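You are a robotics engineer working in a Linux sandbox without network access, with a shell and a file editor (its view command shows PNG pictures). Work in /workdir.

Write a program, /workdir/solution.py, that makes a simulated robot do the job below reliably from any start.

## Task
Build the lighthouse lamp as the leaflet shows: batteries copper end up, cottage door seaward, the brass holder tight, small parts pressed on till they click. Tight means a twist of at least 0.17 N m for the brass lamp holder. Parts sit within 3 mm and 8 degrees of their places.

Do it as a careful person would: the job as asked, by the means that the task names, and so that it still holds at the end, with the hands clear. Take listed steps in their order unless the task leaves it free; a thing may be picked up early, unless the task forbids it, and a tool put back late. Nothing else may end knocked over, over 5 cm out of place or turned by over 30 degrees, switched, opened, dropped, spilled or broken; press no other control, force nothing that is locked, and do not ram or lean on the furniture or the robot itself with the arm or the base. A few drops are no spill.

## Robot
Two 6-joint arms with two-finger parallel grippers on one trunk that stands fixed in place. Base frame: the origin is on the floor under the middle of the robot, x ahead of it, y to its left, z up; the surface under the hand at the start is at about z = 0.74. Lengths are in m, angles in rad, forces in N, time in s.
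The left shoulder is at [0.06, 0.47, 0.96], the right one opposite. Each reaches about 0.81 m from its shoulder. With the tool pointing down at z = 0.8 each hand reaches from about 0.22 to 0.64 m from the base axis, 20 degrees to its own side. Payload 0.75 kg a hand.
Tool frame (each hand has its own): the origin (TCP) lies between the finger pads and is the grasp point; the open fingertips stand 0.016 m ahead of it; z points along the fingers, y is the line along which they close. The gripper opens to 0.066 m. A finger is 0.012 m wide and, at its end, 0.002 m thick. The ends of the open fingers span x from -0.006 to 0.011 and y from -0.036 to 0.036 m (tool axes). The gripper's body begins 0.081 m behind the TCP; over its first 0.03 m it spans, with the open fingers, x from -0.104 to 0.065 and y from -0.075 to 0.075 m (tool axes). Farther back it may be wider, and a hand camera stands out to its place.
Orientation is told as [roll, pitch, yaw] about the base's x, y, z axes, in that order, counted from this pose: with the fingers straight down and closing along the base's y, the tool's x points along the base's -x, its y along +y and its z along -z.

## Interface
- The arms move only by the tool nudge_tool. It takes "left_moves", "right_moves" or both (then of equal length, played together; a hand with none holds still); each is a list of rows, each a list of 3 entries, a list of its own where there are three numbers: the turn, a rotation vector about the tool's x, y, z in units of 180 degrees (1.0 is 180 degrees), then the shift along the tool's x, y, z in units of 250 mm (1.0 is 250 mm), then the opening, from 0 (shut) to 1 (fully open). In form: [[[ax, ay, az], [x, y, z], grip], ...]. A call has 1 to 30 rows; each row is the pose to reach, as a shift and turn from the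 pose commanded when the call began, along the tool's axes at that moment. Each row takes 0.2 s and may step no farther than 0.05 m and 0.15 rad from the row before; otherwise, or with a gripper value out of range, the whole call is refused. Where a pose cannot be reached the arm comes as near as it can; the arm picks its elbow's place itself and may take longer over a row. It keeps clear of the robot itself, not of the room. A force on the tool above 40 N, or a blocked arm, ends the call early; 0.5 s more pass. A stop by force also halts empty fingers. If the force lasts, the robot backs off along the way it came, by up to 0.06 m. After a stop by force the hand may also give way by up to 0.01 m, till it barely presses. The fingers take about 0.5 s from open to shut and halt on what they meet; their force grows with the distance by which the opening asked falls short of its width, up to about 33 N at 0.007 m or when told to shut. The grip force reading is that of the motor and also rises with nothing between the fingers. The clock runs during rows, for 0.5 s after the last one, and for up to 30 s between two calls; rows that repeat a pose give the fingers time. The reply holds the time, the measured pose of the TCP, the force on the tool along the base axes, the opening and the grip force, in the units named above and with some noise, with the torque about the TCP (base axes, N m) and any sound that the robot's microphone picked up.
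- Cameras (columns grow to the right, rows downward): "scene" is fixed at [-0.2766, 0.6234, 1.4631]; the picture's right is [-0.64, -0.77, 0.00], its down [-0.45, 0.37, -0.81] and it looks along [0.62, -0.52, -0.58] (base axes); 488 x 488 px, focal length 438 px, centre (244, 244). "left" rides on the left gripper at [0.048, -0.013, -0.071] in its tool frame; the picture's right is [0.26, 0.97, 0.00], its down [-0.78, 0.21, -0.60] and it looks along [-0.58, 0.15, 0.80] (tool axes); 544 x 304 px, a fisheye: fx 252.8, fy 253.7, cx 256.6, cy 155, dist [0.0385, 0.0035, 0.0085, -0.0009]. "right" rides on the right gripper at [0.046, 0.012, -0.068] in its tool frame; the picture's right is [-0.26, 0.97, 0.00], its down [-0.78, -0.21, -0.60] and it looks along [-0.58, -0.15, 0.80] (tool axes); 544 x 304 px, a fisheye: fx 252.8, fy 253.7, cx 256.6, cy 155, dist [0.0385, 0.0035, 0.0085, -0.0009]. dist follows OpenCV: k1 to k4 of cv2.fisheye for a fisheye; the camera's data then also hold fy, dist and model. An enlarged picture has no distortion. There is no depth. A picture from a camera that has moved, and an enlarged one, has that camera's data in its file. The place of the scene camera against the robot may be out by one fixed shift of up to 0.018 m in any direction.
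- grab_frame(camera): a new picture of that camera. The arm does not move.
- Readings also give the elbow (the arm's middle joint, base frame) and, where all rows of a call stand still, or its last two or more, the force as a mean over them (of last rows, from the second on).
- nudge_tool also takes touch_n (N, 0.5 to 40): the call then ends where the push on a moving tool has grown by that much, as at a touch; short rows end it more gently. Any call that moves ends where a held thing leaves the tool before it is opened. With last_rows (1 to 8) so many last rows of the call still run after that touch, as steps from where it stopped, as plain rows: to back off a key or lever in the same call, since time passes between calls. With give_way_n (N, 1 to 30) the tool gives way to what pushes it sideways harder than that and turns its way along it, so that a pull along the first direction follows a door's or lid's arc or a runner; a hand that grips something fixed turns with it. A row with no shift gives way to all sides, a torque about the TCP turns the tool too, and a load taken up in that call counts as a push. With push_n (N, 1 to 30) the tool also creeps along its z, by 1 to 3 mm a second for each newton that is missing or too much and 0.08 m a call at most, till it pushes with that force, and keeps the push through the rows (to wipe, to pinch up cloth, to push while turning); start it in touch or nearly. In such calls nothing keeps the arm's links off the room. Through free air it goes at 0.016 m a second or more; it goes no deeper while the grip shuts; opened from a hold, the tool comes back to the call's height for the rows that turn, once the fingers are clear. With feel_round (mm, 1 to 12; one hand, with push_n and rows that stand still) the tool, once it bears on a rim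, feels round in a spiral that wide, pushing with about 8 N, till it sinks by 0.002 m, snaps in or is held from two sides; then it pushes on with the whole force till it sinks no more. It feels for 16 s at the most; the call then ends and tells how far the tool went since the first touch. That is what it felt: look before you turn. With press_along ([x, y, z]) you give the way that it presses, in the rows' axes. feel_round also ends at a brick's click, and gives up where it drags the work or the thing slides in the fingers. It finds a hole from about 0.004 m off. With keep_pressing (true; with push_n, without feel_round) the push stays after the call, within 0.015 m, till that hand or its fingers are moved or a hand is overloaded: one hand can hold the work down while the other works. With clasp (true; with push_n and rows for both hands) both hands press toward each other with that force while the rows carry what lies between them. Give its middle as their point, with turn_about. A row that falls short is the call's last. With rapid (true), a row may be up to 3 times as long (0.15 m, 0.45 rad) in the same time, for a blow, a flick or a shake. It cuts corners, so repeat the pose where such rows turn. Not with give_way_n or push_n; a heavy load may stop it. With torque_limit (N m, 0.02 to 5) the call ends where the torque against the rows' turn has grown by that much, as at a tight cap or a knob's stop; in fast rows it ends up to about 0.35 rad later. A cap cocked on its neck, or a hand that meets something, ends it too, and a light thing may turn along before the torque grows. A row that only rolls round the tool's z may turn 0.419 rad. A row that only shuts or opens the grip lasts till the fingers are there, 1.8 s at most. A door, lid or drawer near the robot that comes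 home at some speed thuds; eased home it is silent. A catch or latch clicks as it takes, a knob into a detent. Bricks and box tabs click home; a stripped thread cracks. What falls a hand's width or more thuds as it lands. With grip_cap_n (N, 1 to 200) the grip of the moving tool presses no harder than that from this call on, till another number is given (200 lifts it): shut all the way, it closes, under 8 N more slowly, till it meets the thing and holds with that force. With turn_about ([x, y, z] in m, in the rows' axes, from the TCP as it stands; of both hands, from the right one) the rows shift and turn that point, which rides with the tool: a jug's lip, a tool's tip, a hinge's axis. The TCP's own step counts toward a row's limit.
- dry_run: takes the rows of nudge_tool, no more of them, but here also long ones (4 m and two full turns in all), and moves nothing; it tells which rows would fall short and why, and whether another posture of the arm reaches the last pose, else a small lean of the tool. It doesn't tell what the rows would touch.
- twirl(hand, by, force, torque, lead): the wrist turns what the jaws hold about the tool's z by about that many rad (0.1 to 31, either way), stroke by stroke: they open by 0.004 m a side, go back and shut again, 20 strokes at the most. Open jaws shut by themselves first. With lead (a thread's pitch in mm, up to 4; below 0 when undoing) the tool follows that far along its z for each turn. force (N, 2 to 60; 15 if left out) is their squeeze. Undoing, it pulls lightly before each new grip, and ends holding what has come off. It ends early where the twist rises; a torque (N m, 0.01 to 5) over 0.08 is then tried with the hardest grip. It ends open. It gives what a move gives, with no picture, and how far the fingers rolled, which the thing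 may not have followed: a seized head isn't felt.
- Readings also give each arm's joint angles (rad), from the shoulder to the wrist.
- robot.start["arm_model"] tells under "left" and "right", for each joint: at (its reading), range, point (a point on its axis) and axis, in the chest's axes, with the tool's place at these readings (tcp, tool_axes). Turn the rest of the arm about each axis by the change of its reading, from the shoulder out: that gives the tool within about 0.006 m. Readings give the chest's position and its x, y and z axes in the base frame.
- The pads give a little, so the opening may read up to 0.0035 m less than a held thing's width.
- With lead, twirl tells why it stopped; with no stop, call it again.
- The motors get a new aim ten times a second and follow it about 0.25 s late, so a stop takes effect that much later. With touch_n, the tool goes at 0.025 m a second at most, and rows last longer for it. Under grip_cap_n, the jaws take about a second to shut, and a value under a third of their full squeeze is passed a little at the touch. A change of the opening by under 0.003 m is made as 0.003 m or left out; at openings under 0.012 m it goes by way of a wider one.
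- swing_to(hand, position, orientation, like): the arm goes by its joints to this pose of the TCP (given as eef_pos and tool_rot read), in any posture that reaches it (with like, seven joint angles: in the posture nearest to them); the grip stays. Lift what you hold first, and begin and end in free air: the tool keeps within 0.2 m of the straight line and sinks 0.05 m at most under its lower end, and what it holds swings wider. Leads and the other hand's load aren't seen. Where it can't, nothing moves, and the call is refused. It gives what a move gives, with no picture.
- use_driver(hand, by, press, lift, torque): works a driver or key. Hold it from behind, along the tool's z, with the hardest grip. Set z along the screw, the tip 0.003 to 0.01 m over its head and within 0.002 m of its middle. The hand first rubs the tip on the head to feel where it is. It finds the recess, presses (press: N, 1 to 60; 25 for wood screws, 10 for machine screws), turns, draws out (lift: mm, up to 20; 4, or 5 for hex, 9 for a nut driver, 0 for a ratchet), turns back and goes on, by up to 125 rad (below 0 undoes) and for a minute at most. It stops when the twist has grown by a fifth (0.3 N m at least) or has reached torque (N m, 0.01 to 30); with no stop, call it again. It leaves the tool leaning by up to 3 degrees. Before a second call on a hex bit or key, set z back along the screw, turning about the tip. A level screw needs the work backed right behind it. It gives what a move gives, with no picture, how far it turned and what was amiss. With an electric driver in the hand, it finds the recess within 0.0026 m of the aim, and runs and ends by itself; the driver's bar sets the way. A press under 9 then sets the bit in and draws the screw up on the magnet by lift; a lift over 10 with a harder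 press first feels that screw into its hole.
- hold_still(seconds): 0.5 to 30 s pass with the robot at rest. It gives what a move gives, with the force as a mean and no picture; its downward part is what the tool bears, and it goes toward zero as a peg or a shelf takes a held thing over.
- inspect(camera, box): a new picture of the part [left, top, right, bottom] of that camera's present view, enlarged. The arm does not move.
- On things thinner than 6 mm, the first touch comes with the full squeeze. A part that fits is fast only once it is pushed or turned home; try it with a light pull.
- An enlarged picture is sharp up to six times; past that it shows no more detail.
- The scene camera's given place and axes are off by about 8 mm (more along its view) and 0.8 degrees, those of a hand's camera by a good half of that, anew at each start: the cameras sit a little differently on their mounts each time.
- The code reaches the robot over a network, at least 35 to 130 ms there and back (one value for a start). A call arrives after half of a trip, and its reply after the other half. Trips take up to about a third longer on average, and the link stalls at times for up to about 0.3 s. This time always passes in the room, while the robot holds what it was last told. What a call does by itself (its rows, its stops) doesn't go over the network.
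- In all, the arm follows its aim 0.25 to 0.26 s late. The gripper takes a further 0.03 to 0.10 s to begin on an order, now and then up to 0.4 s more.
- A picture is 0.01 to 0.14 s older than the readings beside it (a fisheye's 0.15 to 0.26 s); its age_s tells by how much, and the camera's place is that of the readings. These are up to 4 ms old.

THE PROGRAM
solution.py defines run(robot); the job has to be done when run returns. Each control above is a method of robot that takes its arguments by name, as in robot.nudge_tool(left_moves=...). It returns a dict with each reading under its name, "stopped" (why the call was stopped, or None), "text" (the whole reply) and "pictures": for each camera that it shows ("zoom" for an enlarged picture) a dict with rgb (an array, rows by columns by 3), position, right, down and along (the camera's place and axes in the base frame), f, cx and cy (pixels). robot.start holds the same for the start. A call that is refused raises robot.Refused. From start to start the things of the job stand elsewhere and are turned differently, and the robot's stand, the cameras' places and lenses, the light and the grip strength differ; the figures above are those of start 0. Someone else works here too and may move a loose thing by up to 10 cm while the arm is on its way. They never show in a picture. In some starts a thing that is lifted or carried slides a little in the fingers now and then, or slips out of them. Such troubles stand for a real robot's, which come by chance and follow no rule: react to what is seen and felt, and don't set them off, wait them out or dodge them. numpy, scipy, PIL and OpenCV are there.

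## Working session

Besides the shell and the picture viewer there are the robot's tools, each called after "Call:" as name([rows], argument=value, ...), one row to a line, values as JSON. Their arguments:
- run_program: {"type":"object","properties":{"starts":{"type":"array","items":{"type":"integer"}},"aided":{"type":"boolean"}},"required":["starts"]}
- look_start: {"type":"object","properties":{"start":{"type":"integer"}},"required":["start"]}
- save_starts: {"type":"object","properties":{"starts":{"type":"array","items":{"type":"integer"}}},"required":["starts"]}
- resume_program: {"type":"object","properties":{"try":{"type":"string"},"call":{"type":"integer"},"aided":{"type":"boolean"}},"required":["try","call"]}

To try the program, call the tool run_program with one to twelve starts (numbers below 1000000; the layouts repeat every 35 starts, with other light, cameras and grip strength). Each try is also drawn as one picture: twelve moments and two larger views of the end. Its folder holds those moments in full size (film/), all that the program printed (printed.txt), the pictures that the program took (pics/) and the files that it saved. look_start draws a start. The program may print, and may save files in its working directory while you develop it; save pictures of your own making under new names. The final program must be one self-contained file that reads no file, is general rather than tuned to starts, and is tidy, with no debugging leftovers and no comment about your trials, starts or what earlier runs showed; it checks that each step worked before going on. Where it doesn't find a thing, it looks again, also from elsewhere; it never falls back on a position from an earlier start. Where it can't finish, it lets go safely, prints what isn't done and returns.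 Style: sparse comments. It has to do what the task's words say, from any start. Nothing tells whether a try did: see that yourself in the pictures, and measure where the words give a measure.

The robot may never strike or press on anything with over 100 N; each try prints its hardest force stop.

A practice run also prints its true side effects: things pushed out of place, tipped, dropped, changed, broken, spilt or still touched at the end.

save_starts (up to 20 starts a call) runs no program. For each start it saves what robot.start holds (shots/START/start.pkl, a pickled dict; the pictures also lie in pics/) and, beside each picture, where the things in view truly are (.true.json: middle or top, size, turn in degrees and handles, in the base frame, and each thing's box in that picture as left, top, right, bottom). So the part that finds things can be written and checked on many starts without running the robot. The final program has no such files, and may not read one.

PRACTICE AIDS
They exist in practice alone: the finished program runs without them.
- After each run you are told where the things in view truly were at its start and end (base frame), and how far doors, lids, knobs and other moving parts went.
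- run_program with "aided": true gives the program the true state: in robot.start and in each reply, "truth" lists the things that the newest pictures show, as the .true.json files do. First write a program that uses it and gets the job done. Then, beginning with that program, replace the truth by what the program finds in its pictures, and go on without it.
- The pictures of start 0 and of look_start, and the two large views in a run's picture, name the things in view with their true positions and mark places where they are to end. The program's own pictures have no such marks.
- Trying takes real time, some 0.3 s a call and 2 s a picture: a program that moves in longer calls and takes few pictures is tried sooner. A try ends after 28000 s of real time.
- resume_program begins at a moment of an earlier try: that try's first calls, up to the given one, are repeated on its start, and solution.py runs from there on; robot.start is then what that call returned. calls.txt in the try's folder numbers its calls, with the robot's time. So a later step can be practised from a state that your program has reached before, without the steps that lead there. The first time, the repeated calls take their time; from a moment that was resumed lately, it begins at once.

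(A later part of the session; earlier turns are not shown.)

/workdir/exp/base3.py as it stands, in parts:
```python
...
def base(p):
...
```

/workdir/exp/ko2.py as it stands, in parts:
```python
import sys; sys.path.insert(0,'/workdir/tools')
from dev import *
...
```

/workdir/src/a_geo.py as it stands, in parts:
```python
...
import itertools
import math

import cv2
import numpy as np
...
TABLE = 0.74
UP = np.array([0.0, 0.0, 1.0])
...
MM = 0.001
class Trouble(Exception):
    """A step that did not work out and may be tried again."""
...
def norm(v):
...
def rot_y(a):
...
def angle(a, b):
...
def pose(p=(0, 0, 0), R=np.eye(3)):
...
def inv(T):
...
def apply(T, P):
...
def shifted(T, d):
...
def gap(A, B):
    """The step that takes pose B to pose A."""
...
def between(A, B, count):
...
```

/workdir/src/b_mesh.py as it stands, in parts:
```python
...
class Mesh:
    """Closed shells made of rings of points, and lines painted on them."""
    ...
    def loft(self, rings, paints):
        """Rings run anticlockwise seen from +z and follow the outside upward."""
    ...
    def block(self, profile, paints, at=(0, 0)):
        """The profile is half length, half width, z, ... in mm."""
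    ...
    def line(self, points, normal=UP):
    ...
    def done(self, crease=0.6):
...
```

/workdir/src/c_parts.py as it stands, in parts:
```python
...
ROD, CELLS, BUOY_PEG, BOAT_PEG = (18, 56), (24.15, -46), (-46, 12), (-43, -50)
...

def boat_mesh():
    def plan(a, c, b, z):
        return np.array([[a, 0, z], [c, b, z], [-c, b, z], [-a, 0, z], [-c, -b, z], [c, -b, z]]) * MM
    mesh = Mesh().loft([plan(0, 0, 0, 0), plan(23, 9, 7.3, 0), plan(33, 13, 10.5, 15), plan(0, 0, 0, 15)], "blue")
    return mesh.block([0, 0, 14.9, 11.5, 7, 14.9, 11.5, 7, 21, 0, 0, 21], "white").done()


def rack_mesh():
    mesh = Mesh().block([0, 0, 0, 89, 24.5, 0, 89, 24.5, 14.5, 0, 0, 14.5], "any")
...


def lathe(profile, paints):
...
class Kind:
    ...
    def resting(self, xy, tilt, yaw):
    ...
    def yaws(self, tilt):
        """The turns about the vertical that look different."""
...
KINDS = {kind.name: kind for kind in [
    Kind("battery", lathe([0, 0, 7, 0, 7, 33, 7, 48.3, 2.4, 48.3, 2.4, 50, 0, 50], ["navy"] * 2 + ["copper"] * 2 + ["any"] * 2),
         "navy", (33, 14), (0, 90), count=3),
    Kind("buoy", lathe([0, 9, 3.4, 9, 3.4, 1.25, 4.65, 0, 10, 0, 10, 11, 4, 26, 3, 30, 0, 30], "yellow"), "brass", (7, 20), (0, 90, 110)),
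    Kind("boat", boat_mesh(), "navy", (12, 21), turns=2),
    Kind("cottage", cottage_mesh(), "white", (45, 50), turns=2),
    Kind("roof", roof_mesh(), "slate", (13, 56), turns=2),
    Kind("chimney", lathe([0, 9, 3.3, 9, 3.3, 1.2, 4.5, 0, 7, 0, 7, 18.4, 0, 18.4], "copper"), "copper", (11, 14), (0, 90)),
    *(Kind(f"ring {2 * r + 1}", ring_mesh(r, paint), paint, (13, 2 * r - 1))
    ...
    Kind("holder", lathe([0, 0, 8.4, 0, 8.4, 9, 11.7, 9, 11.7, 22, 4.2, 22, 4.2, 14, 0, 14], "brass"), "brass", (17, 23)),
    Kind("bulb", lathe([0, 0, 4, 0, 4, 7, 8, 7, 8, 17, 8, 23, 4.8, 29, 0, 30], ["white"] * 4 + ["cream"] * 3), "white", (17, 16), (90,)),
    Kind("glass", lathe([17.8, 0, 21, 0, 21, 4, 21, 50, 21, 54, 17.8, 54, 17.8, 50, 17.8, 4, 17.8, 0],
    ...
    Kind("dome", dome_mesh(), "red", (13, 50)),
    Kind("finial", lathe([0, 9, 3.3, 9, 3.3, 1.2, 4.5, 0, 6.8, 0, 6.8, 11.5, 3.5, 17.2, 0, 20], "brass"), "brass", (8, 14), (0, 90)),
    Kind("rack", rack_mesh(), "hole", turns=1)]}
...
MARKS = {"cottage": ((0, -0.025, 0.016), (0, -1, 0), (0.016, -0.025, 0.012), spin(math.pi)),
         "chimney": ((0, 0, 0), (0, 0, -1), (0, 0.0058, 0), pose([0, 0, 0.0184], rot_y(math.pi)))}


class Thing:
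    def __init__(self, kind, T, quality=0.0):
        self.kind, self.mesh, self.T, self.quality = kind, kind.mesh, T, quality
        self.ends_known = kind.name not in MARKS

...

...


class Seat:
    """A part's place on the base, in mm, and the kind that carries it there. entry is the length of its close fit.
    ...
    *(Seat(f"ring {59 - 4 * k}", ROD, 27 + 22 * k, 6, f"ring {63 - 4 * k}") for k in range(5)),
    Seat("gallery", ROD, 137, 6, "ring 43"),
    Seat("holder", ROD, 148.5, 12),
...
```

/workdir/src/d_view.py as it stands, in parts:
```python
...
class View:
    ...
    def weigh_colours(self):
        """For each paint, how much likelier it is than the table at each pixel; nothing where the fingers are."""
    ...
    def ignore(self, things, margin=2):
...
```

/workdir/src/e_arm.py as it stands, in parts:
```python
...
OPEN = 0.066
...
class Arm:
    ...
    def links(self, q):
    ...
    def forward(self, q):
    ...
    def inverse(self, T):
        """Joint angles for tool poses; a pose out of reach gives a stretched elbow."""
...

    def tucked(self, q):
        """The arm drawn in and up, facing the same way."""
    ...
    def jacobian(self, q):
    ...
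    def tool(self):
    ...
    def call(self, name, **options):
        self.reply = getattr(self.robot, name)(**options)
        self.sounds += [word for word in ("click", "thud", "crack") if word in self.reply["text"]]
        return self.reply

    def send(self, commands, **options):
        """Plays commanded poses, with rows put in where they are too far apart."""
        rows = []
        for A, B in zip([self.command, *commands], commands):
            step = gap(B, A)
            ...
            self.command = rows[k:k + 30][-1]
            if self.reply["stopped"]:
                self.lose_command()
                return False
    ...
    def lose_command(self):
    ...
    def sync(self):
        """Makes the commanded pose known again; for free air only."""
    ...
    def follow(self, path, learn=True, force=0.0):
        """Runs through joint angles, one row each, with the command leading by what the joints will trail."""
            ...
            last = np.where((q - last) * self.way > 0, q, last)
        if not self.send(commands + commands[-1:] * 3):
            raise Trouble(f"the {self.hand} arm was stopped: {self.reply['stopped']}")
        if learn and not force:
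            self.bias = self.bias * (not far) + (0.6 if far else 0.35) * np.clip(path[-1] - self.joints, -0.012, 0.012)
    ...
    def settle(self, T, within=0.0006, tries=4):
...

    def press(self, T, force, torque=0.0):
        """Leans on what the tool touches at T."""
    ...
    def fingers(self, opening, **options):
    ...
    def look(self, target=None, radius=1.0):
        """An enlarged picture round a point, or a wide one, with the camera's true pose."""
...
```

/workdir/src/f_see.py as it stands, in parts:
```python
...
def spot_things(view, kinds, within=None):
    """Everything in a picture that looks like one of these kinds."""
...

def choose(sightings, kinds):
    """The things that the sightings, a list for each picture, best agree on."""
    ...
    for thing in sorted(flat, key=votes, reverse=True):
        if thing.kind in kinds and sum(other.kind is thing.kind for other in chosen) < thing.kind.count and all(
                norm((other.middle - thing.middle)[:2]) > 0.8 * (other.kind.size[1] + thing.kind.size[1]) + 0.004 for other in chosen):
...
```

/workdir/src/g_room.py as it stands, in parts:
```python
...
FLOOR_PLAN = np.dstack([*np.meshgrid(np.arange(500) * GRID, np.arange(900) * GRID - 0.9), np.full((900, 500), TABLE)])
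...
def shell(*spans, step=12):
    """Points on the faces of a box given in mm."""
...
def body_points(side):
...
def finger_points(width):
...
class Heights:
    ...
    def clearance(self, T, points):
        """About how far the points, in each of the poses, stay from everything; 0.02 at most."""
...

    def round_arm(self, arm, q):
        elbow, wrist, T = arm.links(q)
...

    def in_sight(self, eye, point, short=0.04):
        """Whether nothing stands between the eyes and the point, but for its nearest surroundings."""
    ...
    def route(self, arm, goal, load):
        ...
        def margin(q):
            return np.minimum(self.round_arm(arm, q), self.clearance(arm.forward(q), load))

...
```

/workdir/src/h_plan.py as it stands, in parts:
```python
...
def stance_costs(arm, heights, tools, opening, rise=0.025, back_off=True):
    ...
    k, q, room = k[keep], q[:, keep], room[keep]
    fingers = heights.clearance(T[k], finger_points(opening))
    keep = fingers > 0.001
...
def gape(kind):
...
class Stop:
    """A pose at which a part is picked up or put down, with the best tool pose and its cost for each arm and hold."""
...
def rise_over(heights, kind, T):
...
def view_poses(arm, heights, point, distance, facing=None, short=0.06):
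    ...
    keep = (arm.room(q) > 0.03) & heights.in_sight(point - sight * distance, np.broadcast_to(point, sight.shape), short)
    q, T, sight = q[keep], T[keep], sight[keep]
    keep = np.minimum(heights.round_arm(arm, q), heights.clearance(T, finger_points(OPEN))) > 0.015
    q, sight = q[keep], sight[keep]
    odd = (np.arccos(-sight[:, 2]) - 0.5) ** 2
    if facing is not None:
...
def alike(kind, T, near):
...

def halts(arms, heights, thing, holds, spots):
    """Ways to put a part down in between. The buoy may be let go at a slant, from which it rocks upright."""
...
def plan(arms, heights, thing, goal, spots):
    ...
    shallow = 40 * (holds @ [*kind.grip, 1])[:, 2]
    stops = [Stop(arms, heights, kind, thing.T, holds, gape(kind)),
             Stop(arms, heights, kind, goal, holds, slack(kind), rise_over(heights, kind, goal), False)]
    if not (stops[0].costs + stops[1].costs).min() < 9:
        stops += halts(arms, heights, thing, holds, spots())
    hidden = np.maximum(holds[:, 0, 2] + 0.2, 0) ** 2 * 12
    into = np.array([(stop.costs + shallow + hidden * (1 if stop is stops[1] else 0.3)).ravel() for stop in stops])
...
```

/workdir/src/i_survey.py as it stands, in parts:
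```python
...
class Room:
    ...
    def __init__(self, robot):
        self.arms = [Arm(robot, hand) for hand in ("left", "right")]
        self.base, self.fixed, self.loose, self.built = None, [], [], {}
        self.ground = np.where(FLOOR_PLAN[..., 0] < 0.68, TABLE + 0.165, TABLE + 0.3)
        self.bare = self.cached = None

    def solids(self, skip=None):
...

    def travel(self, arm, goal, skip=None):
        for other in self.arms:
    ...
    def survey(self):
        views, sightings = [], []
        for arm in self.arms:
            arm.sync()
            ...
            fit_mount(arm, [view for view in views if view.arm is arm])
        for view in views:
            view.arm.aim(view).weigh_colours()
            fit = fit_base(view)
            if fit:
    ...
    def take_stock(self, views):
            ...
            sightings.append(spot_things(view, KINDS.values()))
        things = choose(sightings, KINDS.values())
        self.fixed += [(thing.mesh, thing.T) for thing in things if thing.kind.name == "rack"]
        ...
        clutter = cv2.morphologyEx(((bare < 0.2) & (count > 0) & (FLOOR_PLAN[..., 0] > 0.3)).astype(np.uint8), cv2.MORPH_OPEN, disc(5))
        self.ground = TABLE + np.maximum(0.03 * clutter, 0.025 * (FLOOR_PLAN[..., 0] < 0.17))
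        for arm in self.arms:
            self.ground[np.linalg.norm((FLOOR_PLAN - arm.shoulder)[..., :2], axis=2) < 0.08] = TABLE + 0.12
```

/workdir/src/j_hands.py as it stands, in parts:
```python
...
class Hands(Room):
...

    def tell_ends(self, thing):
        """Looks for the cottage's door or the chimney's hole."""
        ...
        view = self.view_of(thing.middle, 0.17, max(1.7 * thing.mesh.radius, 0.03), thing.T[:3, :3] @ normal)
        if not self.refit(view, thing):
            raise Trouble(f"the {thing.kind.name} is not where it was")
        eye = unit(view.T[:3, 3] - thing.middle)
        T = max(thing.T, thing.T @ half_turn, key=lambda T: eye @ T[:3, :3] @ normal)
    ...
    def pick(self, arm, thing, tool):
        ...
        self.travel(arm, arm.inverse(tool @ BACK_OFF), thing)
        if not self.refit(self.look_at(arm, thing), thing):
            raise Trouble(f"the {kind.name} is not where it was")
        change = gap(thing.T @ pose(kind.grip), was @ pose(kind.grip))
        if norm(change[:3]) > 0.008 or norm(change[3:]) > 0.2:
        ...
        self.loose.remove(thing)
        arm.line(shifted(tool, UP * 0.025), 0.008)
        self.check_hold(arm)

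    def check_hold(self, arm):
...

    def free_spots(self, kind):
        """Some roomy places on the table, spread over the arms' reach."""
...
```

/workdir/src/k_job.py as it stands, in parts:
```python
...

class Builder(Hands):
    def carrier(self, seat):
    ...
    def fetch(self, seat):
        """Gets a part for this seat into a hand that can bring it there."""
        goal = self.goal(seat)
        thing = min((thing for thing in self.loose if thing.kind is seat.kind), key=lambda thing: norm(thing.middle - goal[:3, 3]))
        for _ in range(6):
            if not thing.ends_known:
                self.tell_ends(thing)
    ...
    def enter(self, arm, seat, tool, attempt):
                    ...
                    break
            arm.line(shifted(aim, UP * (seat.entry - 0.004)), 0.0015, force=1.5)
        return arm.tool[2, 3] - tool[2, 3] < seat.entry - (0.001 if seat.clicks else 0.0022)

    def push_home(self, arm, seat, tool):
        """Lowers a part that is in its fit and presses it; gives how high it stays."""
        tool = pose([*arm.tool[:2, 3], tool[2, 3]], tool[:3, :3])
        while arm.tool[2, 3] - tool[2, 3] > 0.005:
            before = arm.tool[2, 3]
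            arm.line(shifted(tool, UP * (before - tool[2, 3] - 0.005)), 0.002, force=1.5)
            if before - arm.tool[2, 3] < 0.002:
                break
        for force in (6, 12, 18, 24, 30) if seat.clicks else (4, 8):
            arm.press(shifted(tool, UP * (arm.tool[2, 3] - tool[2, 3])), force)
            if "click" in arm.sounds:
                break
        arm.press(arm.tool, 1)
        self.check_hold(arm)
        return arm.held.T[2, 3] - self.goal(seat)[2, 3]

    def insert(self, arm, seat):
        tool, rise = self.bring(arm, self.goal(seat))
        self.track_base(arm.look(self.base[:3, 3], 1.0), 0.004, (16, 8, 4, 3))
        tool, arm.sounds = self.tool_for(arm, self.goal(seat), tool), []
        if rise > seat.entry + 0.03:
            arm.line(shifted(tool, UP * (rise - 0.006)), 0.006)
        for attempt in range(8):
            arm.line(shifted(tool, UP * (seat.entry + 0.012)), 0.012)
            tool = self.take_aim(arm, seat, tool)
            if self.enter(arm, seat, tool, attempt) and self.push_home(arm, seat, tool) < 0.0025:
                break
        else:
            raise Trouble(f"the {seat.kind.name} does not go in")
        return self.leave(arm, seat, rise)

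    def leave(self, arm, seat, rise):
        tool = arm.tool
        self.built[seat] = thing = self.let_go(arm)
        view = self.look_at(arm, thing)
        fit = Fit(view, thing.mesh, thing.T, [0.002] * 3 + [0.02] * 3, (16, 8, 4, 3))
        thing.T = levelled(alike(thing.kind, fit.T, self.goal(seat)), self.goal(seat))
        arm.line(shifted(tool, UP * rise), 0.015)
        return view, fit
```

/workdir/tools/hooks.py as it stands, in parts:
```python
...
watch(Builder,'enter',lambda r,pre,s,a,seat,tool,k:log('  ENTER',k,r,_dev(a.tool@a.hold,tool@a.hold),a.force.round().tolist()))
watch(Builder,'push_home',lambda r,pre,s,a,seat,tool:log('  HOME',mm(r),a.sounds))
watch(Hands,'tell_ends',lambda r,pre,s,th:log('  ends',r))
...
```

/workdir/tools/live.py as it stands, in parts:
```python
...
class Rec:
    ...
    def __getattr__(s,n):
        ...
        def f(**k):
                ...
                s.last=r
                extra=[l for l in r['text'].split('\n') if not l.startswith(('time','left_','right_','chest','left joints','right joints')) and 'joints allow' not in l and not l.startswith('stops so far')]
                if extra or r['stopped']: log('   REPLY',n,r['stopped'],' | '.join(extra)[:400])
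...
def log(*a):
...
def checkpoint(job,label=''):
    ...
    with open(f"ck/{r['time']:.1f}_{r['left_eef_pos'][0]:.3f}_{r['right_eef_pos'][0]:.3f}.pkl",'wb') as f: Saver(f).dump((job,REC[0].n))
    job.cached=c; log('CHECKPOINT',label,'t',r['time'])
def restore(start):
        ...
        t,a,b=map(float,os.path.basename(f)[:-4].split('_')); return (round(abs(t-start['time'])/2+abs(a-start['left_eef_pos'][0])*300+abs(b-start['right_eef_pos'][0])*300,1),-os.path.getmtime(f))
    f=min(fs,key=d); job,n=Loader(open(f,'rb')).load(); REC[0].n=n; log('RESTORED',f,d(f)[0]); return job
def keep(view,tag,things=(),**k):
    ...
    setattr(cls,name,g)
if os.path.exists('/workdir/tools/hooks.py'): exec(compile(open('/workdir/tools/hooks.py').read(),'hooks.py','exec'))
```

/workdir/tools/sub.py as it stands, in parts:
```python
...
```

```bash
cd /workdir && sed -n '/^21[0-9]/,/^229/p' runs/020*/log.txt | cut -c1-170 | tail -24; sed -n '/^24[4-9]/,/^250/p' runs/020*/log.txt | cut -c1-170
```

```text
284     press 8 z 74.8 err [-0.2, -1.3, -0.2] [-0.1, -0.1, 0.1] [3.0, 2.0, 14.0] w 49.3
285    REPLY nudge_tool None stops so far: 1, the hardest at 40 N
285     press 1 z 74.6 err [-0.1, 0.2, 0.1] [-0.1, -0.0, -0.1] [-1.0, -1.0, 0.0] w 49.3
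286   hold 0.97 759 w 49.3 [-0.0, 0.0, -0.2] [0.1, -0.3, -0.1] at [3.6, 0.4, 6.1] lean 15
286   HOME 0.8 []
287    REPLY nudge_tool None stops so far: 1, the hardest at 40 N
289    REPLY nudge_tool None stops so far: 1, the hardest at 40 N
289   SEATED cottage 0.97 [-1.3, -1.0, 0.4] [0.1, -0.3, -0.1] []
290    REPLY hold_still None stops so far: 1, the hardest at 40 N
290 CHECKPOINT  t 500.4
290 PLAN roof [542.0, -432.0, 759.0] 0 right lean 8 halt None 0.0s
291    REPLY nudge_tool None stops so far: 1, the hardest at 40 N
292   refit roof True 0.9 [62.6, -42.9, -0.7] [-0.8, 0.5, -0.4]
292 Traceback (most recent call last):
  File "solution.py", line 15, in run
    if seat not in job.built: job.insert(job.fetch(seat),seat); checkpoint(job)
                                         ~~~~~~~~~^^^^^^
  File "/workdir/src/k_job.py", line 44, in fetch
    self.pick(arm, thing, tool)
    ~~~~~~~~~^^^^^^^^^^^^^^^^^^
  File "/workdir/src/j_hands.py", line 54, in pick
    raise Trouble(f"the {kind.name} has moved")
live.Trouble: the roof has moved

244     line z 58.1 err [-1.3, -0.6, -0.6] [-0.3, -0.1, 0.2] [0.0, 0.0, 1.0]
245     line z 57.6 err [-0.7, 0.7, -0.8] [-0.2, 0.0, 0.1] [-3.0, -3.0, 1.0]
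246     line z 57.1 err [-1.5, -0.5, -0.9] [-0.1, 0.2, -0.1] [4.0, 4.0, -1.0]
247     line z 51.6 err [-1.4, 1.5, 2.1] [0.3, 0.3, -0.1] [-5.0, -6.0, 7.0]
247   ENTER 0 True [-1.4, 1.5, 5.1] [0.3, 0.3, -0.1] [-5.0, -6.0, 7.0]
248     line z 48.6 err [1.6, 0.9, 0.9] [0.3, -0.5, 0.1] [2.0, 2.0, 3.0]
249     press 6 z 49.4 err [1.5, 0.0, -1.5] [0.1, -0.4, 0.0] [3.0, 3.0, 4.0] w 20.8
250    REPLY nudge_tool None heard: snap
```

```bash
cd /workdir && awk '$1>=212 && $1<=229' runs/020*/log.txt | cut -c1-170
```

```text
212   hold 0.96 302 w 18.5 [0.3, -0.0, 0.1] [-1.0, 7.2, -0.8] at [4.3, 0.2, 12.1] lean 8
212   base 0.68 41 [0.0, -0.0, -0.4] [0.0, 0.1, 0.1]
213     line z 51.8 err [0.7, -0.9, 0.6] [-0.1, -0.2, -0.2] [4.0, 6.0, -2.0]
214     line z 51.3 err [2.1, 0.7, 2.4] [0.2, -0.4, -0.1] [-3.0, -4.0, 1.0]
215     line z 50.8 err [1.5, 0.8, 1.7] [0.2, -0.2, -0.1] [-3.0, -4.0, 1.0]
216     line z 50.3 err [-1.0, -1.3, -2.1] [-0.1, 0.3, 0.1] [-1.0, -0.0, 1.0]
217     line z 44.8 err [0.2, -0.6, -1.5] [-0.1, 0.2, -0.0] [-4.0, -5.0, 1.0]
217   ENTER 1 True [-0.1, -0.9, 1.5] [-0.1, 0.2, -0.0] [-4.0, -5.0, 1.0]
218    REPLY nudge_tool None heard: snap
218     press 6 z 43.3 err [-0.3, -0.2, -1.8] [-0.2, -0.0, 0.0] [0.0, 1.0, 9.0] w 18.5
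219     press 12 z 41.5 err [-0.4, -0.3, -0.5] [-0.0, -0.2, 0.0] [3.0, 4.0, 14.0] w 18.5
220     press 18 z 41.0 err [-0.1, -0.3, -0.8] [-0.1, -0.2, 0.0] [3.0, 3.0, 18.0] w 18.5
221     press 24 z 40.2 err [-0.1, -0.4, -0.0] [-0.1, -0.2, -0.0] [3.0, 4.0, 23.0] w 18.5
222     press 30 z 40.2 err [0.0, -0.4, 0.1] [-0.2, -0.1, 0.0] [1.0, 1.0, 26.0] w 18.5
223     press 1 z 40.3 err [-0.2, 0.2, -0.4] [0.2, -0.0, -0.0] [3.0, 4.0, 3.0] w 18.5
224   hold 0.98 313 w 18.5 [-0.8, -0.0, -1.6] [-0.0, 0.0, -1.0] at [3.5, 0.2, 10.5] lean 15
224   HOME -0.4 []
227   SEATED buoy 1.0 [-0.1, -0.4, 0.1] [-0.1, -0.1, 0.0] []
228 CHECKPOINT  t 394.6
228 PLAN boat [323.0, -373.0, 752.0] 0 right lean 7 halt None 0.0s
```

```bash
cd /workdir && cat > /tmp/e1.py <<'E'
import sys; sys.path.insert(0,'/workdir/tools')
from sub import sub
sub('c_parts.py',
('def boat_mesh():','def rack_mesh():'),'''def boat_mesh():
    half = np.array([[30.5, 1], [17, 9], [0, 11.4], [-17, 9], [-30.5, 1]])
    plans = [np.c_[np.vstack([half, -half]) * k, np.full(10, z)] * MM for k, z in ((0, 0), (0.79, 0), (1, 14.2), (0, 14.2))]
    return Mesh().loft(plans, "blue").block([0, 0, 14.1, 8.7, 6.8, 14.1, 8.7, 6.8, 20.8, 0, 0, 20.8], "white").done()


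''',
'"navy", (12, 21), turns=2)','"navy", (13, 22), turns=2)',
'lathe([0, 9, 3.3, 9, 3.3, 1.2, 4.5, 0, 7, 0, 7, 18.4, 0, 18.4], "copper"), "copper", (11, 14)','lathe([0, 9, 3.4, 9, 3.4, 1.2, 4.7, 0, 7.5, 0, 7.5, 19.2, 0, 19.2], "copper"), "copper", (11, 15)',
'lathe([0, 0, 4, 0, 4, 7, 8, 7, 8, 17, 8, 23, 4.8, 29, 0, 30], ["white"] * 4 + ["cream"] * 3), "white", (17, 16), (90,))',
'lathe([0, 0, 3, 0, 4, 1, 4, 8, 8, 8, 8, 17.8, 8, 23.7, 5.3, 28.5, 2.3, 29.8, 0, 29.8], ["any"] * 3 + ["white"] * 2 + ["cream"] * 4),\n         "white", (17, 16), (90,))',
'lathe([0, 9, 3.3, 9, 3.3, 1.2, 4.5, 0, 6.8, 0, 6.8, 11.5, 3.5, 17.2, 0, 20], "brass"), "brass", (8, 14), (0, 90))',
'lathe([0, 9, 3.4, 9, 3.4, 1.2, 4.7, 0, 7, 0, 7, 10.8, 5.5, 15.1, 0.9, 20.5, 0, 20.5], "brass"), "brass", (8, 14), (0, 90))',
'pose([0, 0, 0.0184], rot_y(math.pi))','pose([0, 0, 0.0192], rot_y(math.pi))',
'Seat("gallery", ROD, 137, 6, "ring 43")','Seat("gallery", ROD, 137, 23.4)')
sub('e_arm.py',
'''    def tucked(self, q):''','''    def off_body(self, q, points):
        """How far points of the hand keep from the robot's stand, as the robot itself reckons it."""
        T = self.forward(q - self.offsets)
        if T[..., 0, 3].min(initial=1) > 0.38:
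            return 1.0
        x, y, z = np.moveaxis(T[..., :3, :3] @ points.T + T[..., :3, 3:], -2, 0)
        column = np.maximum(np.hypot(x - self.shoulder[0], y - self.shoulder[1]) - 0.118, z - 1.03)
        return np.minimum(np.maximum(x - 0.191, z - 0.84), column).min(-1)

    def tucked(self, q):''',
('        self.reply = getattr(self.robot, name)','    def send('),'''        try:
            self.reply = getattr(self.robot, name)(**options)
        except self.robot.Refused as refusal:
            raise Trouble(f"the {self.hand} arm refused a move: {refusal}") from None
        self.sounds += re.findall("[a-z]+", " ".join(re.findall("heard:(.*)", self.reply["text"])))
        return self.reply

''',
'''            if self.reply["stopped"]:
                self.lose''','''            if self.reply["stopped"] or "out of reach" in self.reply["text"]:
                self.lose''',
'''        if not self.send(commands + commands[-1:] * 3):
            raise Trouble(f"the {self.hand} arm was stopped: {self.reply['stopped']}")
''','''        if not self.send(commands + commands[-1:] * 3) or norm(gap(self.tool, self.forward(path[-1]))[:3]) > 0.03:
            self.lose_command()
            raise Trouble(f"the {self.hand} arm was held up")
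''',
'''    def press(self''','''    def sink(self, T, radius):
        """Goes down to T with a light push, while the wrist takes the tool round in small circles."""
        t = np.linspace(0, 1, 19)[1:]
        path = self.inverse(shifted(T, np.outer(np.maximum(1 - 2.5 * t, 0), UP) * (self.tool[2, 3] - T[2, 3])))
        circles = np.c_[np.cos(16 * t), np.sin(16 * t), 0 * t] * radius * np.minimum(4 * np.minimum(t, 1 - t), 1)[:, None]
        path[:, 3:] += circles @ np.linalg.inv(self.jacobian(path[-1])[[0, 1, 5], 3:]).T
        self.follow(path, force=1.5)

    def press(self''')
sub('a_geo.py','import math\n','import math\nimport re\n')
sub('g_room.py',
('    def round_arm(','    def in_sight'),'''    def round_hand(self, arm, q, points):
        return np.minimum(self.clearance(arm.forward(q), points), arm.off_body(q, points) + 0.002)

    def round_arm(self, arm, q):
        elbow, wrist, _ = arm.links(q)
        forearm = pose(wrist[..., None, :] + (elbow - wrist)[..., None, :] * np.linspace(0.1, 0.7, 5)[:, None])
        return np.minimum(self.round_hand(arm, q, body_points(arm.side)),
                          self.clearance(forearm, shell((-35, 35), (-35, 35), (-40, -39), step=24)).min(-1))

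''',
'self.clearance(arm.forward(q), load))','self.round_hand(arm, q, load))')
sub('h_plan.py',
'fingers = heights.clearance(T[k], finger_points(opening))','fingers = heights.round_hand(arm, q[0], finger_points(opening))',
'''    q, T, sight = q[keep], T[keep], sight[keep]
''','''    q, sight = q[keep], sight[keep]
''',
'heights.clearance(T, finger_points(OPEN))','heights.round_hand(arm, q, finger_points(OPEN))')
sub('i_survey.py',
'''0.025 * (FLOOR_PLAN[..., 0] < 0.17))
        for arm in self.arms:
            self.ground[np.linalg.norm((FLOOR_PLAN - arm.shoulder)[..., :2], axis=2) < 0.08] = TABLE + 0.12
''','''0.025 * (FLOOR_PLAN[..., 0] < 0.17))
''')
E
python3 /tmp/e1.py; grep -n "class Dummy" -A2 tools/dev.py; cat runs/020*/printed.txt | head; ls runs/020*/ runs/018*/ck
```

```text
87:class Dummy:
88-    def __init__(s,start): s.start=start
89-def load_survey(d):
runs/018_start5/ck:
156.1_0.431_0.247.pkl
200.7_0.252_0.490.pkl
241.5_0.252_0.484.pkl

runs/020_start5/:
calls.txt
ck
film
film.png
log.txt
moves.pkl
pics
printed.txt
solution.py
views
```

```bash
cd /workdir && cat > /tmp/e2.py <<'E'
import sys; sys.path.insert(0,'/workdir/tools')
from sub import sub
sub('h_plan.py',
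('def halts(','def plan('),'''def halts(arms, heights, kind, tilts, holds, spots):
    """Ways to put a part down in between. The buoy may be let go at a slant, from which it rocks upright."""
    stops = []
    for spot in spots:
        for tilt in tilts:
            stops += [Stop(arms, heights, kind, kind.resting(spot, tilt, yaw), holds, gape(kind)) for yaw in kind.yaws(tilt)[::2]]
            if tilt == 0 and kind.name == "buoy" and max(tilts) > 1.7:
                upright = stops[-1]
                for yaw in kind.yaws(1)[::2]:
                    stops.append(Stop(arms, heights, kind, kind.resting(spot, 0.45, yaw), holds, gape(kind)))
                    stops[-1].settled = upright
    return stops


''',
'''        stops += halts(arms, heights, thing, holds, spots())
''','''        tilts = [tilt for tilt in kind.tilts if tilt == 0 or abs(tilt - thing.tilt) < 0.15 or tilt < 2.4 < thing.tilt]
        stops += halts(arms, heights, kind, tilts, holds, spots())
''',
'''    stops = [Stop(arms, heights, kind, thing.T, holds, gape(kind)),''','''    stops = [Stop(arms, heights, kind, thing.T, holds, gape(kind), rise_over(heights, kind, thing.T)),''')
sub('i_survey.py',
'''        self.bare = self.cached = None
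''','''        self.bare = self.cached = self.lost = None
''',
'''    def travel(self''','''    def wanted(self):
        """How many of each kind are still to be found on the table."""
        return {kind: kind.count - sum(seat.kind is kind for seat in self.built) for kind in KINDS.values()}

    def travel(self''',
'''        things = choose(sightings, KINDS.values())''','''        things = choose(sightings, self.wanted())''',
'''        for view in views:
            view.ignore(self.solids())
            sightings''','''        sightings, self.loose = [], []
        for view in views:
            view.ignore(self.solids())
            sightings''',
'''        sightings = []
        sightings, self''','''        sightings, self''')
sub('f_see.py','def choose(sightings, kinds):','def choose(sightings, counts):',
'if thing.kind in kinds and sum(other.kind is thing.kind for other in chosen) < thing.kind.count and all(','if sum(other.kind is thing.kind for other in chosen) < counts[thing.kind] and all(')
sub('j_hands.py',
'''    def tell_ends(self''','''    def confirm(self, view, thing):
        if not self.refit(view, thing):
            self.loose.remove(thing)
            self.lost = thing.middle
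            raise Trouble(f"the {thing.kind.name} is not where it was")

    def seek(self, kind):
        """Looks for a part round where it was last known to be, then all over the table."""
        lost, self.lost = self.lost, None
        for shift in ((0, 0), (-0.05, 0.09), (-0.05, -0.09)) if lost is not None else ():
            view = self.view_of(np.array([*(lost[:2] + shift), TABLE]), 0.27, 1.0)
            view.weigh_colours()
            view.ignore(self.solids())
            for thing in choose([spot_things(view, [other for other in KINDS.values() if other.paint == kind.paint])], self.wanted()):
                if thing.kind is kind and thing.quality > 0.6:
                    self.loose.append(thing)
                    return
        self.sweeps += 1
        views = [view for arm in self.arms for view in self.sweep(arm, 0.06 * math.sin(2.4 * self.sweeps))]
        for view in views:
            view.weigh_colours()
        self.take_stock(views)
        if not any(thing.kind is kind for thing in self.loose):
            raise Trouble(f"the {kind.name} is not to be found")

    def tell_ends(self''',
'''        if not self.refit(view, thing):
            raise Trouble(f"the {thing.kind.name} is not where it was")
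        eye =''','''        self.confirm(view, thing)
        eye =''',
'''        if not self.refit(self.look_at(arm, thing), thing):
            raise Trouble(f"the {kind.name} is not where it was")
''','''        self.confirm(self.look_at(arm, thing), thing)
''',
'''        arm.line(shifted(tool, UP * 0.025), 0.008)
        self.check_hold(arm)
''','''        arm.line(shifted(tool, UP * rise_over(self.heights(), kind, thing.T)), 0.008)
        self.check_hold(arm)
''',
'''    def free_spots(self''','''    def set_aside(self, arm):
        kind = arm.held.kind
        stops = halts([arm], self.heights(), kind, kind.tilts, arm.hold[None], self.free_spots(kind))
        best = min(stops, key=lambda stop: stop.costs[0, 0] + 2 * angle(stop.settled.T[:3, 2], UP))
        self.put_down(arm, best.T, best.settled.T)

    def recover(self):
        """Gets both hands empty and into free air."""
        for arm in self.arms:
            arm.sync()
            if arm.held and arm.width < arm.held.kind.width - 0.006:
                self.lost, arm.held = arm.tool[:3, 3], None
            if arm.held:
                arm.line(shifted(arm.tool, UP * rise_over(self.heights(), arm.held.kind, arm.tool @ arm.hold)), 0.008)
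                self.set_aside(arm)

    def free_spots(self''')
sub('i_survey.py','''self.base, self.fixed, self.loose, self.built = None, [], [], {}''','''self.base, self.fixed, self.loose, self.built, self.sweeps = None, [], [], {}, 0''')
sub('k_job.py',
'''        goal = self.goal(seat)
        thing = min((''','''        goal = self.goal(seat)
        if not any(thing.kind is seat.kind for thing in self.loose):
            self.seek(seat.kind)
        thing = min((''',
'''            arm.line(shifted(aim, UP * (seat.entry - 0.004)), 0.0015, force=1.5)
''','''            arm.sink(shifted(aim, UP * (seat.entry - 0.004)), 0.0013)
''',
('    def push_home(',None),'''    def push_home(self, arm, seat, tool):
        """Lowers a part that is in its fit and presses it; tells whether it is down."""
        def height():
            return arm.tool[2, 3] - tool[2, 3]

        if seat.slant:
            tool = pose([*arm.tool[:2, 3], tool[2, 3]], tool[:3, :3])
        stalls = 0
        while height() > 0.0045 and stalls < 3:
            before = height()
            if stalls:
                arm.sink(shifted(tool, UP * (before - 0.005)), 0.0006 + 0.0006 * stalls)
            else:
                arm.line(shifted(tool, UP * (before - 0.005)), 0.002, force=1.5)
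            stalls += before - height() < 0.002
        for force in range(4, 14 if seat.kind.name == "boat" else 33 if seat.clicks else 21, 4):
            arm.press(shifted(tool, UP * height()), force)
            if clicked(arm) or height() < (-0.004 if seat.clicks else 0.0008 if force > 4 else -0.001):
                break
        arm.press(arm.tool, 1)
        self.check_hold(arm)
        high = arm.held.T[2, 3] - self.goal(seat)[2, 3]
        return clicked(arm) or high < (0.0022 if not seat.clicks else 0.005 if seat.kind.name in FLAT_TOPPED else -1)

    def press_top(self, arm, seat):
        """Presses a part that stands on its peg home with the shut fingers."""
        thing, R = self.built[seat], arm.tool[:3, :3]
        corner = min(R @ (-0.001, 0, 0.0161), R @ (0.0089, 0, 0.0161), key=lambda point: point[2])
        tool = pose(apply(thing.T, UP * seat.kind.size[2]) - (corner + R @ (0.004, 0, 0.0161)) / 2, R)
        arm.fingers(0)
        arm.line(shifted(tool, UP * 0.008), 0.006)
        arm.settle(shifted(tool, UP * 0.007), 0.001, 2)
        arm.line(tool, 0.002, force=1.5)
        for force in range(6, 35, 4):
            if clicked(arm) or not arm.press(shifted(tool, UP * (arm.tool[2, 3] - tool[2, 3])), force):
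                break
        arm.line(shifted(tool, UP * 0.03), 0.008, learn=False)

    def insert(self, arm, seat):
        tool, rise = self.bring(arm, self.goal(seat))
        self.track_base(arm.look(self.base[:3, 3], 1.0), 0.004, (16, 8, 4, 3))
        tool, arm.sounds = self.tool_for(arm, self.goal(seat), tool), []
        if rise > seat.entry + 0.03:
            arm.line(shifted(tool, UP * (rise - 0.006)), 0.006)
        for attempt in range(8):
            arm.line(shifted(tool, UP * (seat.entry + 0.012)), 0.012)
            tool = self.take_aim(arm, seat, tool)
            if self.enter(arm, seat, tool, attempt) and self.push_home(arm, seat, tool):
                break
        else:
            raise Trouble(f"the {seat.kind.name} does not go in")
        self.leave(arm, seat, rise)
        if seat.clicks and not clicked(arm):
            self.press_top(arm, seat)
        if seat.clicks and not clicked(arm):
            self.loose.append(self.built.pop(seat))
            raise Trouble(f"the {seat.kind.name} has not clicked")

    def leave(self, arm, seat, rise):
        tool = arm.tool
        self.built[seat] = thing = self.let_go(arm)
        view = self.look_at(arm, thing)
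        fit = Fit(view, thing.mesh, thing.T, [0.002] * 3 + [0.02] * 3, (16, 8, 4, 3))
        thing.T = levelled(alike(thing.kind, fit.T, self.goal(seat)), self.goal(seat))
        arm.line(shifted(tool, UP * rise), 0.015)
        return view, fit

    def fill(self, seat):
        for attempt in range(10):
            try:
                if attempt:
                    self.recover()
                if seat not in self.built:
                    self.insert(self.fetch(seat), seat)
                return True
            except Trouble as trouble:
                print(f"Trying again: {trouble}.")
        return False
''',
'''class Builder(Hands):''','''def clicked(arm):
    return [sound for sound in arm.sounds if sound in ("snap", "click", "pop")][-1:] in (["snap"], ["click"])


class Builder(Hands):''')
sub('c_parts.py','\n\nclass Thing:','FLAT_TOPPED = ("boat", "chimney")\n\n\nclass Thing:')
sub('/workdir/tools/hooks.py',"log('  HOME',mm(r),a.sounds))","log('  HOME',r,mm(a.held.T[2,3]-s.goal(seat)[2,3]),a.sounds))\nwatch(Arm,'sink',lambda r,pre,a,T,rad:log('    sink z',mm(T[2,3]-TABLE),'err',_dev(a.tool@a.hold,T@a.hold),a.force.round().tolist()))\nwatch(Hands,'seek',lambda r,pre,s,k:log('  SOUGHT',k.name,[(mm(t.middle,0),round(math.degrees(t.tilt)),round(t.quality,2)) for t in s.loose if t.kind is k]))\ndef print(*a,file=None,_p=print):\n    if file: return _p(*a,file=file)\n    _p(*a); log('PRINT',*a)")
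sub('/workdir/tools/live.py',"job.cached=c; log('CHECKPOINT',label","job.cached=c; log('CHECKPOINT',len(job.built),label",
"REC[0].n=n; log('RESTORED'","REC[0].n=n; job.__dict__.setdefault('lost',None); job.__dict__.setdefault('sweeps',0); log('RESTORED'")
sub('/workdir/tools/main.py',"if seat not in job.built: job.insert(job.fetch(seat),seat); checkpoint(job)","if seat not in job.built:\n                if not job.fill(seat): break\n                checkpoint(job)")
E
python3 /tmp/e2.py && cp tools/main.py solution.py && python3 -c "
import sys; sys.path.insert(0,'tools'); import live"
```

```text
(no output)
```

Call:
resume_program(try="020_start5", call=290)

```text
start 5: the program ran to its end; ended at 1344 s after 538 calls; force stops 2, the hardest at 40 N; side effects: none; picture: runs/027_start5/film.png
truly, at the start (base frame, m): tower ring middle [0.578, 0.216, 0.754], turned -131.0 degrees; tower ring middle [0.378, 0.156, 0.754], turned -157.0 degrees; tower ring middle [0.583, 0.453, 0.754], turned 66.0 degrees; tower ring middle [0.587, 0.07, 0.754], turned 157.0 degrees; tower ring middle [0.41, 0.391, 0.754], turned -137.0 degrees; night light battery middle [0.609, -0.176, 0.765], turned 6.0 degrees; night light battery middle [0.624, -0.037, 0.765], turned -112.0 degrees; night light battery middle [0.491, -0.137, 0.765], turned 5.0 degrees; lighthouse gallery middle [0.419, 0.28, 0.749], turned -107.0 degrees; lantern glass middle [0.577, 0.358, 0.767], turned 84.0 degrees; lantern dome middle [0.279, 0.259, 0.759], turned -160.0 degrees; toy cottage middle [0.312, -0.139, 0.769], turned 87.0 degrees; cottage roof middle [0.534, -0.438, 0.758], turned 163.0 degrees; brass lamp holder middle [0.356, -0.051, 0.751], turned 97.0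 degrees; night light bulb middle [0.578, -0.062, 0.748], turned 15.0 degrees; brass finial middle [0.25, 0.052, 0.747], turned 131.0 degrees
truly, at the end (base frame, m): tower ring middle [0.578, 0.216, 0.754], turned -131.0 degrees; tower ring middle [0.378, 0.156, 0.754], turned -157.0 degrees; tower ring middle [0.583, 0.453, 0.754], turned 66.0 degrees; tower ring middle [0.587, 0.07, 0.754], turned 157.0 degrees; tower ring middle [0.41, 0.391, 0.754], turned -137.0 degrees; night light battery middle [0.483, -0.069, 0.787], turned 79.0 degrees; night light battery middle [0.483, -0.047, 0.787], turned -55.0 degrees; night light battery middle [0.483, -0.025, 0.787], turned -31.0 degrees; lighthouse gallery middle [0.419, 0.28, 0.749], turned -107.0 degrees; lantern glass middle [0.577, 0.358, 0.767], turned 84.0 degrees; lantern dome middle [0.279, 0.259, 0.759], turned -160.0 degrees; toy cottage middle [0.484, -0.046, 0.791], turned -90.0 degrees; cottage roof middle [0.485, -0.045, 0.832], turned -90.0 degrees; brass lamp holder middle [0.356, -0.051, 0.751], turned 97.0 degrees; night light bulb middle [0.578, -0.062, 0.748], turned 15.0 degrees; brass finial middle [0.25, 0.052, 0.747], turned 131.0 degrees
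Trying again: the roof has moved.
Trying again: the chimney has not clicked.
Trying again: the chimney is not where it was.
Trying again: the chimney is not where it was.
Trying again: the chimney is not where it was.
Trying again: the chimney is not where it was.
Trying again: the chimney is not where it was.
Trying again: the chimney is not where it was.
Trying again: the chimney is not where it was.
Trying again: the chimney is not where it was.
Trying again: the chimney is not where it was.
```

```bash
cd /workdir && sed -i "s/not l.startswith('stops so far')\]/not l.startswith('stops so far')]/" tools/live.py && awk '$1<=400' runs/027*/log.txt | grep -v "stops so far: ., the hardest at 40 N$" | cut -c1-150 | head -120
```

```text
290 RESTORED /workdir/runs/020_start5/ck/500.4_0.252_0.485.pkl 0.2
290 PLAN roof [542.0, -432.0, 759.0] 0 right lean 8 halt None 0.1s
292   refit roof True 0.88 [62.6, -42.6, -0.9] [-0.9, 0.6, -0.4]
292 PRINT Trying again: the roof has moved.
292 PLAN roof [604.0, -474.0, 758.0] 1 right lean 15 halt None 0.0s
294   refit roof True 0.91 [-0.0, -0.5, 0.7] [0.3, 0.0, 0.0]
298     line z 47.2 err [-0.5, -0.6, 0.4] [-0.2, 0.1, 0.0] [1.0, 0.0, -3.0]
299   hold 0.91 615 w 55.0 [-0.4, 0.2, 0.3] [0.1, -0.1, -0.0] at [4.4, 0.2, 10.5] lean 15
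301   hold 0.91 650 w 55.0 [-0.0, 0.0, -0.1] [-0.1, -0.1, 0.0] at [4.4, 0.3, 10.4] lean 15
302   base 0.75 191 [0.4, 0.3, 0.3] [-0.1, -0.1, -0.0]
303     line z 116.8 err [-1.9, -0.2, -0.6] [-0.1, 0.3, 0.0] [-5.0, -4.0, -1.0]
304   hold 0.93 656 w 55.0 [0.0, 0.0, -0.0] [0.0, 0.0, 0.0] at [4.5, 0.3, 10.4] lean 15
304   base 0.73 149 [-0.0, -0.3, 0.2] [-0.1, -0.1, 0.1]
305     line z 109.3 err [0.0, -1.6, -1.7] [-0.3, 0.3, -0.3] [7.0, 6.0, -1.0]
306     line z 109.3 err [0.3, -1.5, -1.4] [-0.3, 0.2, -0.1] [5.0, 5.0, -2.0]
307     line z 109.3 err [0.5, -1.5, -0.8] [-0.2, 0.1, -0.1] [4.0, 3.0, -2.0]
308   ENTER 0 True [-0.1, 0.2, 1.2] [-0.4, -0.2, 0.3] [-5.0, -4.0, -0.0]
309     press 4 z 98.6 err [0.0, -0.2, -0.8] [-0.2, -0.0, 0.3] [1.0, 1.0, 5.0] w 55.0
310     press 8 z 97.8 err [0.0, -0.2, -0.1] [-0.2, -0.0, 0.3] [-2.0, -1.0, 10.0] w 55.0
311     press 1 z 97.7 err [-0.0, 0.1, -0.0] [-0.1, -0.0, 0.1] [-1.0, -1.0, 1.0] w 55.0
312   hold 0.93 654 w 55.0 [-0.0, -0.0, -0.1] [0.2, -0.3, -0.0] at [4.4, 0.3, 10.2] lean 15
312   HOME True 0.2 []
315   SEATED roof 0.94 [-1.1, -0.1, 0.1] [-0.0, -0.2, 0.2] []
316 CHECKPOINT 7  t 539.3
318   refit chimney True 0.77 [1.1, 2.1, -0.4] [0.1, 0.3, -0.2]
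318   ends [91.2688 90.8976]
318 PLAN chimney [428.0, -378.0, 748.0] 89 right lean -29 halt None 0.2s
320   refit chimney True 0.86 [-0.0, 0.7, 0.4] [0.5, 2.5, 0.6]
324     line z 42.1 err [3.5, 0.1, 2.0] [0.3, -0.5, -0.2] [2.0, 0.0, -2.0]
325   hold 0.76 171 w 13.9 [1.3, 1.0, -1.9] [-0.3, 2.7, 0.6] at [5.6, 1.0, 11.1] lean -27
327   hold 0.69 278 w 13.9 [2.2, 0.2, -1.6] [0.9, 10.3, -2.7] at [7.8, 1.2, 9.5] lean 63
328   base 0.91 12 [0.2, 0.1, 0.5] [-0.1, -0.0, 0.1]
329     line z 143.5 err [0.5, -0.0, 0.2] [0.1, -0.1, -0.1] [0.0, 0.0, 1.0]
330   hold 0.72 151 w 13.9 [-2.2, -0.2, 1.9] [-0.8, -9.5, 2.5] at [5.5, 1.0, 11.4] lean 73
330   base 0.0 0 [0.0, 0.0, 0.0] [0.0, 0.0, 0.0]
331     line z 134.3 err [-0.9, 0.2, 1.4] [0.3, 0.2, -0.1] [-0.0, 1.0, -2.0]
332     line z 133.8 err [0.3, 0.6, 1.3] [0.3, 0.0, 0.2] [-1.0, -1.0, 1.0]
333     sink z 127.3 err [2.0, 2.5, 4.7] [-0.1, -0.8, 0.2] [-0.0, -1.0, 5.0]
333   ENTER 0 False [2.0, 2.5, 8.3] [-0.1, -0.8, 0.2] [-0.0, -1.0, 5.0]
334     line z 143.3 err [-1.2, -2.1, -0.6] [-0.1, 0.1, -0.1] [2.0, 4.0, -2.0]
335   hold 0.71 154 w 13.9 [-0.1, -0.0, 0.5] [0.4, 4.8, -1.1] at [5.4, 1.0, 11.9] lean 64
335   base 0.0 0 [0.0, 0.0, 0.0] [0.0, 0.0, 0.0]
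336     line z 133.7 err [-0.9, 0.3, 0.4] [-0.2, -0.1, 0.1] [0.0, 1.0, 1.0]
337     line z 133.2 err [-0.8, -0.7, -0.9] [-0.3, -0.2, -0.1] [-1.0, -1.0, 1.0]
338     line z 132.7 err [-0.2, 1.4, -0.1] [0.2, 0.1, 0.0] [-2.0, -3.0, 1.0]
339     line z 132.2 err [0.1, 1.1, 0.2] [0.1, 0.1, 0.0] [-0.0, 0.0, 1.0]
340     sink z 126.7 err [2.7, -0.0, 2.3] [-0.3, -0.7, 0.1] [1.0, 2.0, 6.0]
340   ENTER 1 True [2.3, -0.4, 5.9] [-0.3, -0.7, 0.1] [1.0, 2.0, 6.0]
341     line z 123.8 err [2.3, -0.3, 5.0] [0.4, -0.7, -0.2] [0.0, -0.0, 8.0]
342     sink z 123.7 err [1.8, 0.1, 1.9] [-0.1, -0.1, -0.1] [0.0, -1.0, 7.0]
343     press 4 z 125.6 err [1.6, -0.1, -0.0] [0.1, -0.2, -0.2] [3.0, 3.0, 7.0] w 13.7
344     press 8 z 125.6 err [1.3, -0.7, -0.9] [0.4, 0.1, -0.2] [4.0, 3.0, 10.0] w 13.7
345     press 12 z 124.7 err [-1.4, -1.0, -6.2] [0.3, 1.1, -0.4] [2.0, 3.0, 12.0] w 13.7
346     press 1 z 118.5 err [-0.2, 0.2, 0.1] [-0.1, 0.0, -0.0] [0.0, 1.0, 3.0] w 13.7
347   hold 0.84 152 w 13.7 [-5.2, 0.2, -4.0] [-0.1, -3.1, 1.0] at [0.2, 1.2, 7.9] lean 67
347   HOME True 1.7 []
350   SEATED chimney 0.74 [-0.5, -0.6, 2.1] [-0.7, -3.0, 0.0] []
355     press 6 z 139.1 err [0.4, 0.7, 0.0] [0.0, -0.1, -0.1] [1.0, 1.0, 10.0] w 0.0
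356     press 10 z 139.1 err [0.1, 0.7, -0.1] [0.1, 0.2, -0.2] [0.0, 1.0, 13.0] w 0.0
357     press 14 z 139.0 err [-0.0, 0.6, 0.0] [0.1, 0.2, -0.1] [-0.0, 1.0, 16.0] w 0.0
358     press 18 z 139.0 err [-10.8, -1.7, -24.4] [-0.6, 3.1, -0.2] [-1.0, 1.0, 7.0] w 0.0
359     press 22 z 114.6 err [-10.1, -1.4, -1.0] [0.1, 1.4, -0.8] [-16.0, -14.0, 31.0] w 0.0
360    REPLY nudge_tool stopped in row 4 (right hand): the force on the tool passed its limit at 40 N (the readings are from after the stop); the comm
360     press 26 z 113.7 err [-12.1, 0.9, 0.1] [0.2, 1.3, -0.5] [1.0, -0.0, 1.0] w 0.0
361 PRINT Trying again: the chimney has not clicked.
362 PLAN chimney [489.0, -41.0, 852.0] 0 right lean 15 halt None 0.3s
364   refit chimney False 0.86 [0.0, 0.0, 0.0] [0.0, 0.0, 0.0]
364 PRINT Trying again: the chimney is not where it was.
```

```bash
cd /workdir && python3 tools/show.py 027 0318 0320 0325 0327 0328 0330 0335 0347 0350 0364 0312 0315; grep -v "stops so far" runs/027*/log.txt | awk '$1>364' | cut -c1-150 | head -20
```

```text
420   SOUGHT chimney [([469.0, -701.0, 747.0], 90, np.float64(0.53))]
422   refit chimney False 0.53 [0.0, 0.0, 0.0] [0.0, 0.0, 0.0]
422   TROUBLE in tell_ends : the chimney is not where it was
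422 PRINT Trying again: the chimney is not where it was.
478   SOUGHT chimney [([633.0, -18.0, 748.0], 90, np.float64(0.89))]
480   refit chimney False 0.89 [0.0, 0.0, 0.0] [0.0, 0.0, 0.0]
480   TROUBLE in tell_ends : the chimney is not where it was
480 PRINT Trying again: the chimney is not where it was.
536   SOUGHT chimney [([544.0, -767.0, 747.0], 90, np.float64(0.44))]
538   refit chimney False 0.44 [0.0, 0.0, 0.0] [0.0, 0.0, 0.0]
538   TROUBLE in tell_ends : the chimney is not where it was
538 PRINT Trying again: the chimney is not where it was.
594   SOUGHT chimney [([631.0, -118.0, 748.0], 90, np.float64(0.83))]
596   refit chimney False 0.83 [0.0, 0.0, 0.0] [0.0, 0.0, 0.0]
596   TROUBLE in tell_ends : the chimney is not where it was
596 PRINT Trying again: the chimney is not where it was.
652   SOUGHT chimney [([628.0, -6.0, 748.0], 90, np.float64(0.8))]
655   refit chimney False 0.8 [0.0, 0.0, 0.0] [0.0, 0.0, 0.0]
655   TROUBLE in tell_ends : the chimney is not where it was
655 PRINT Trying again: the chimney is not where it was.
```

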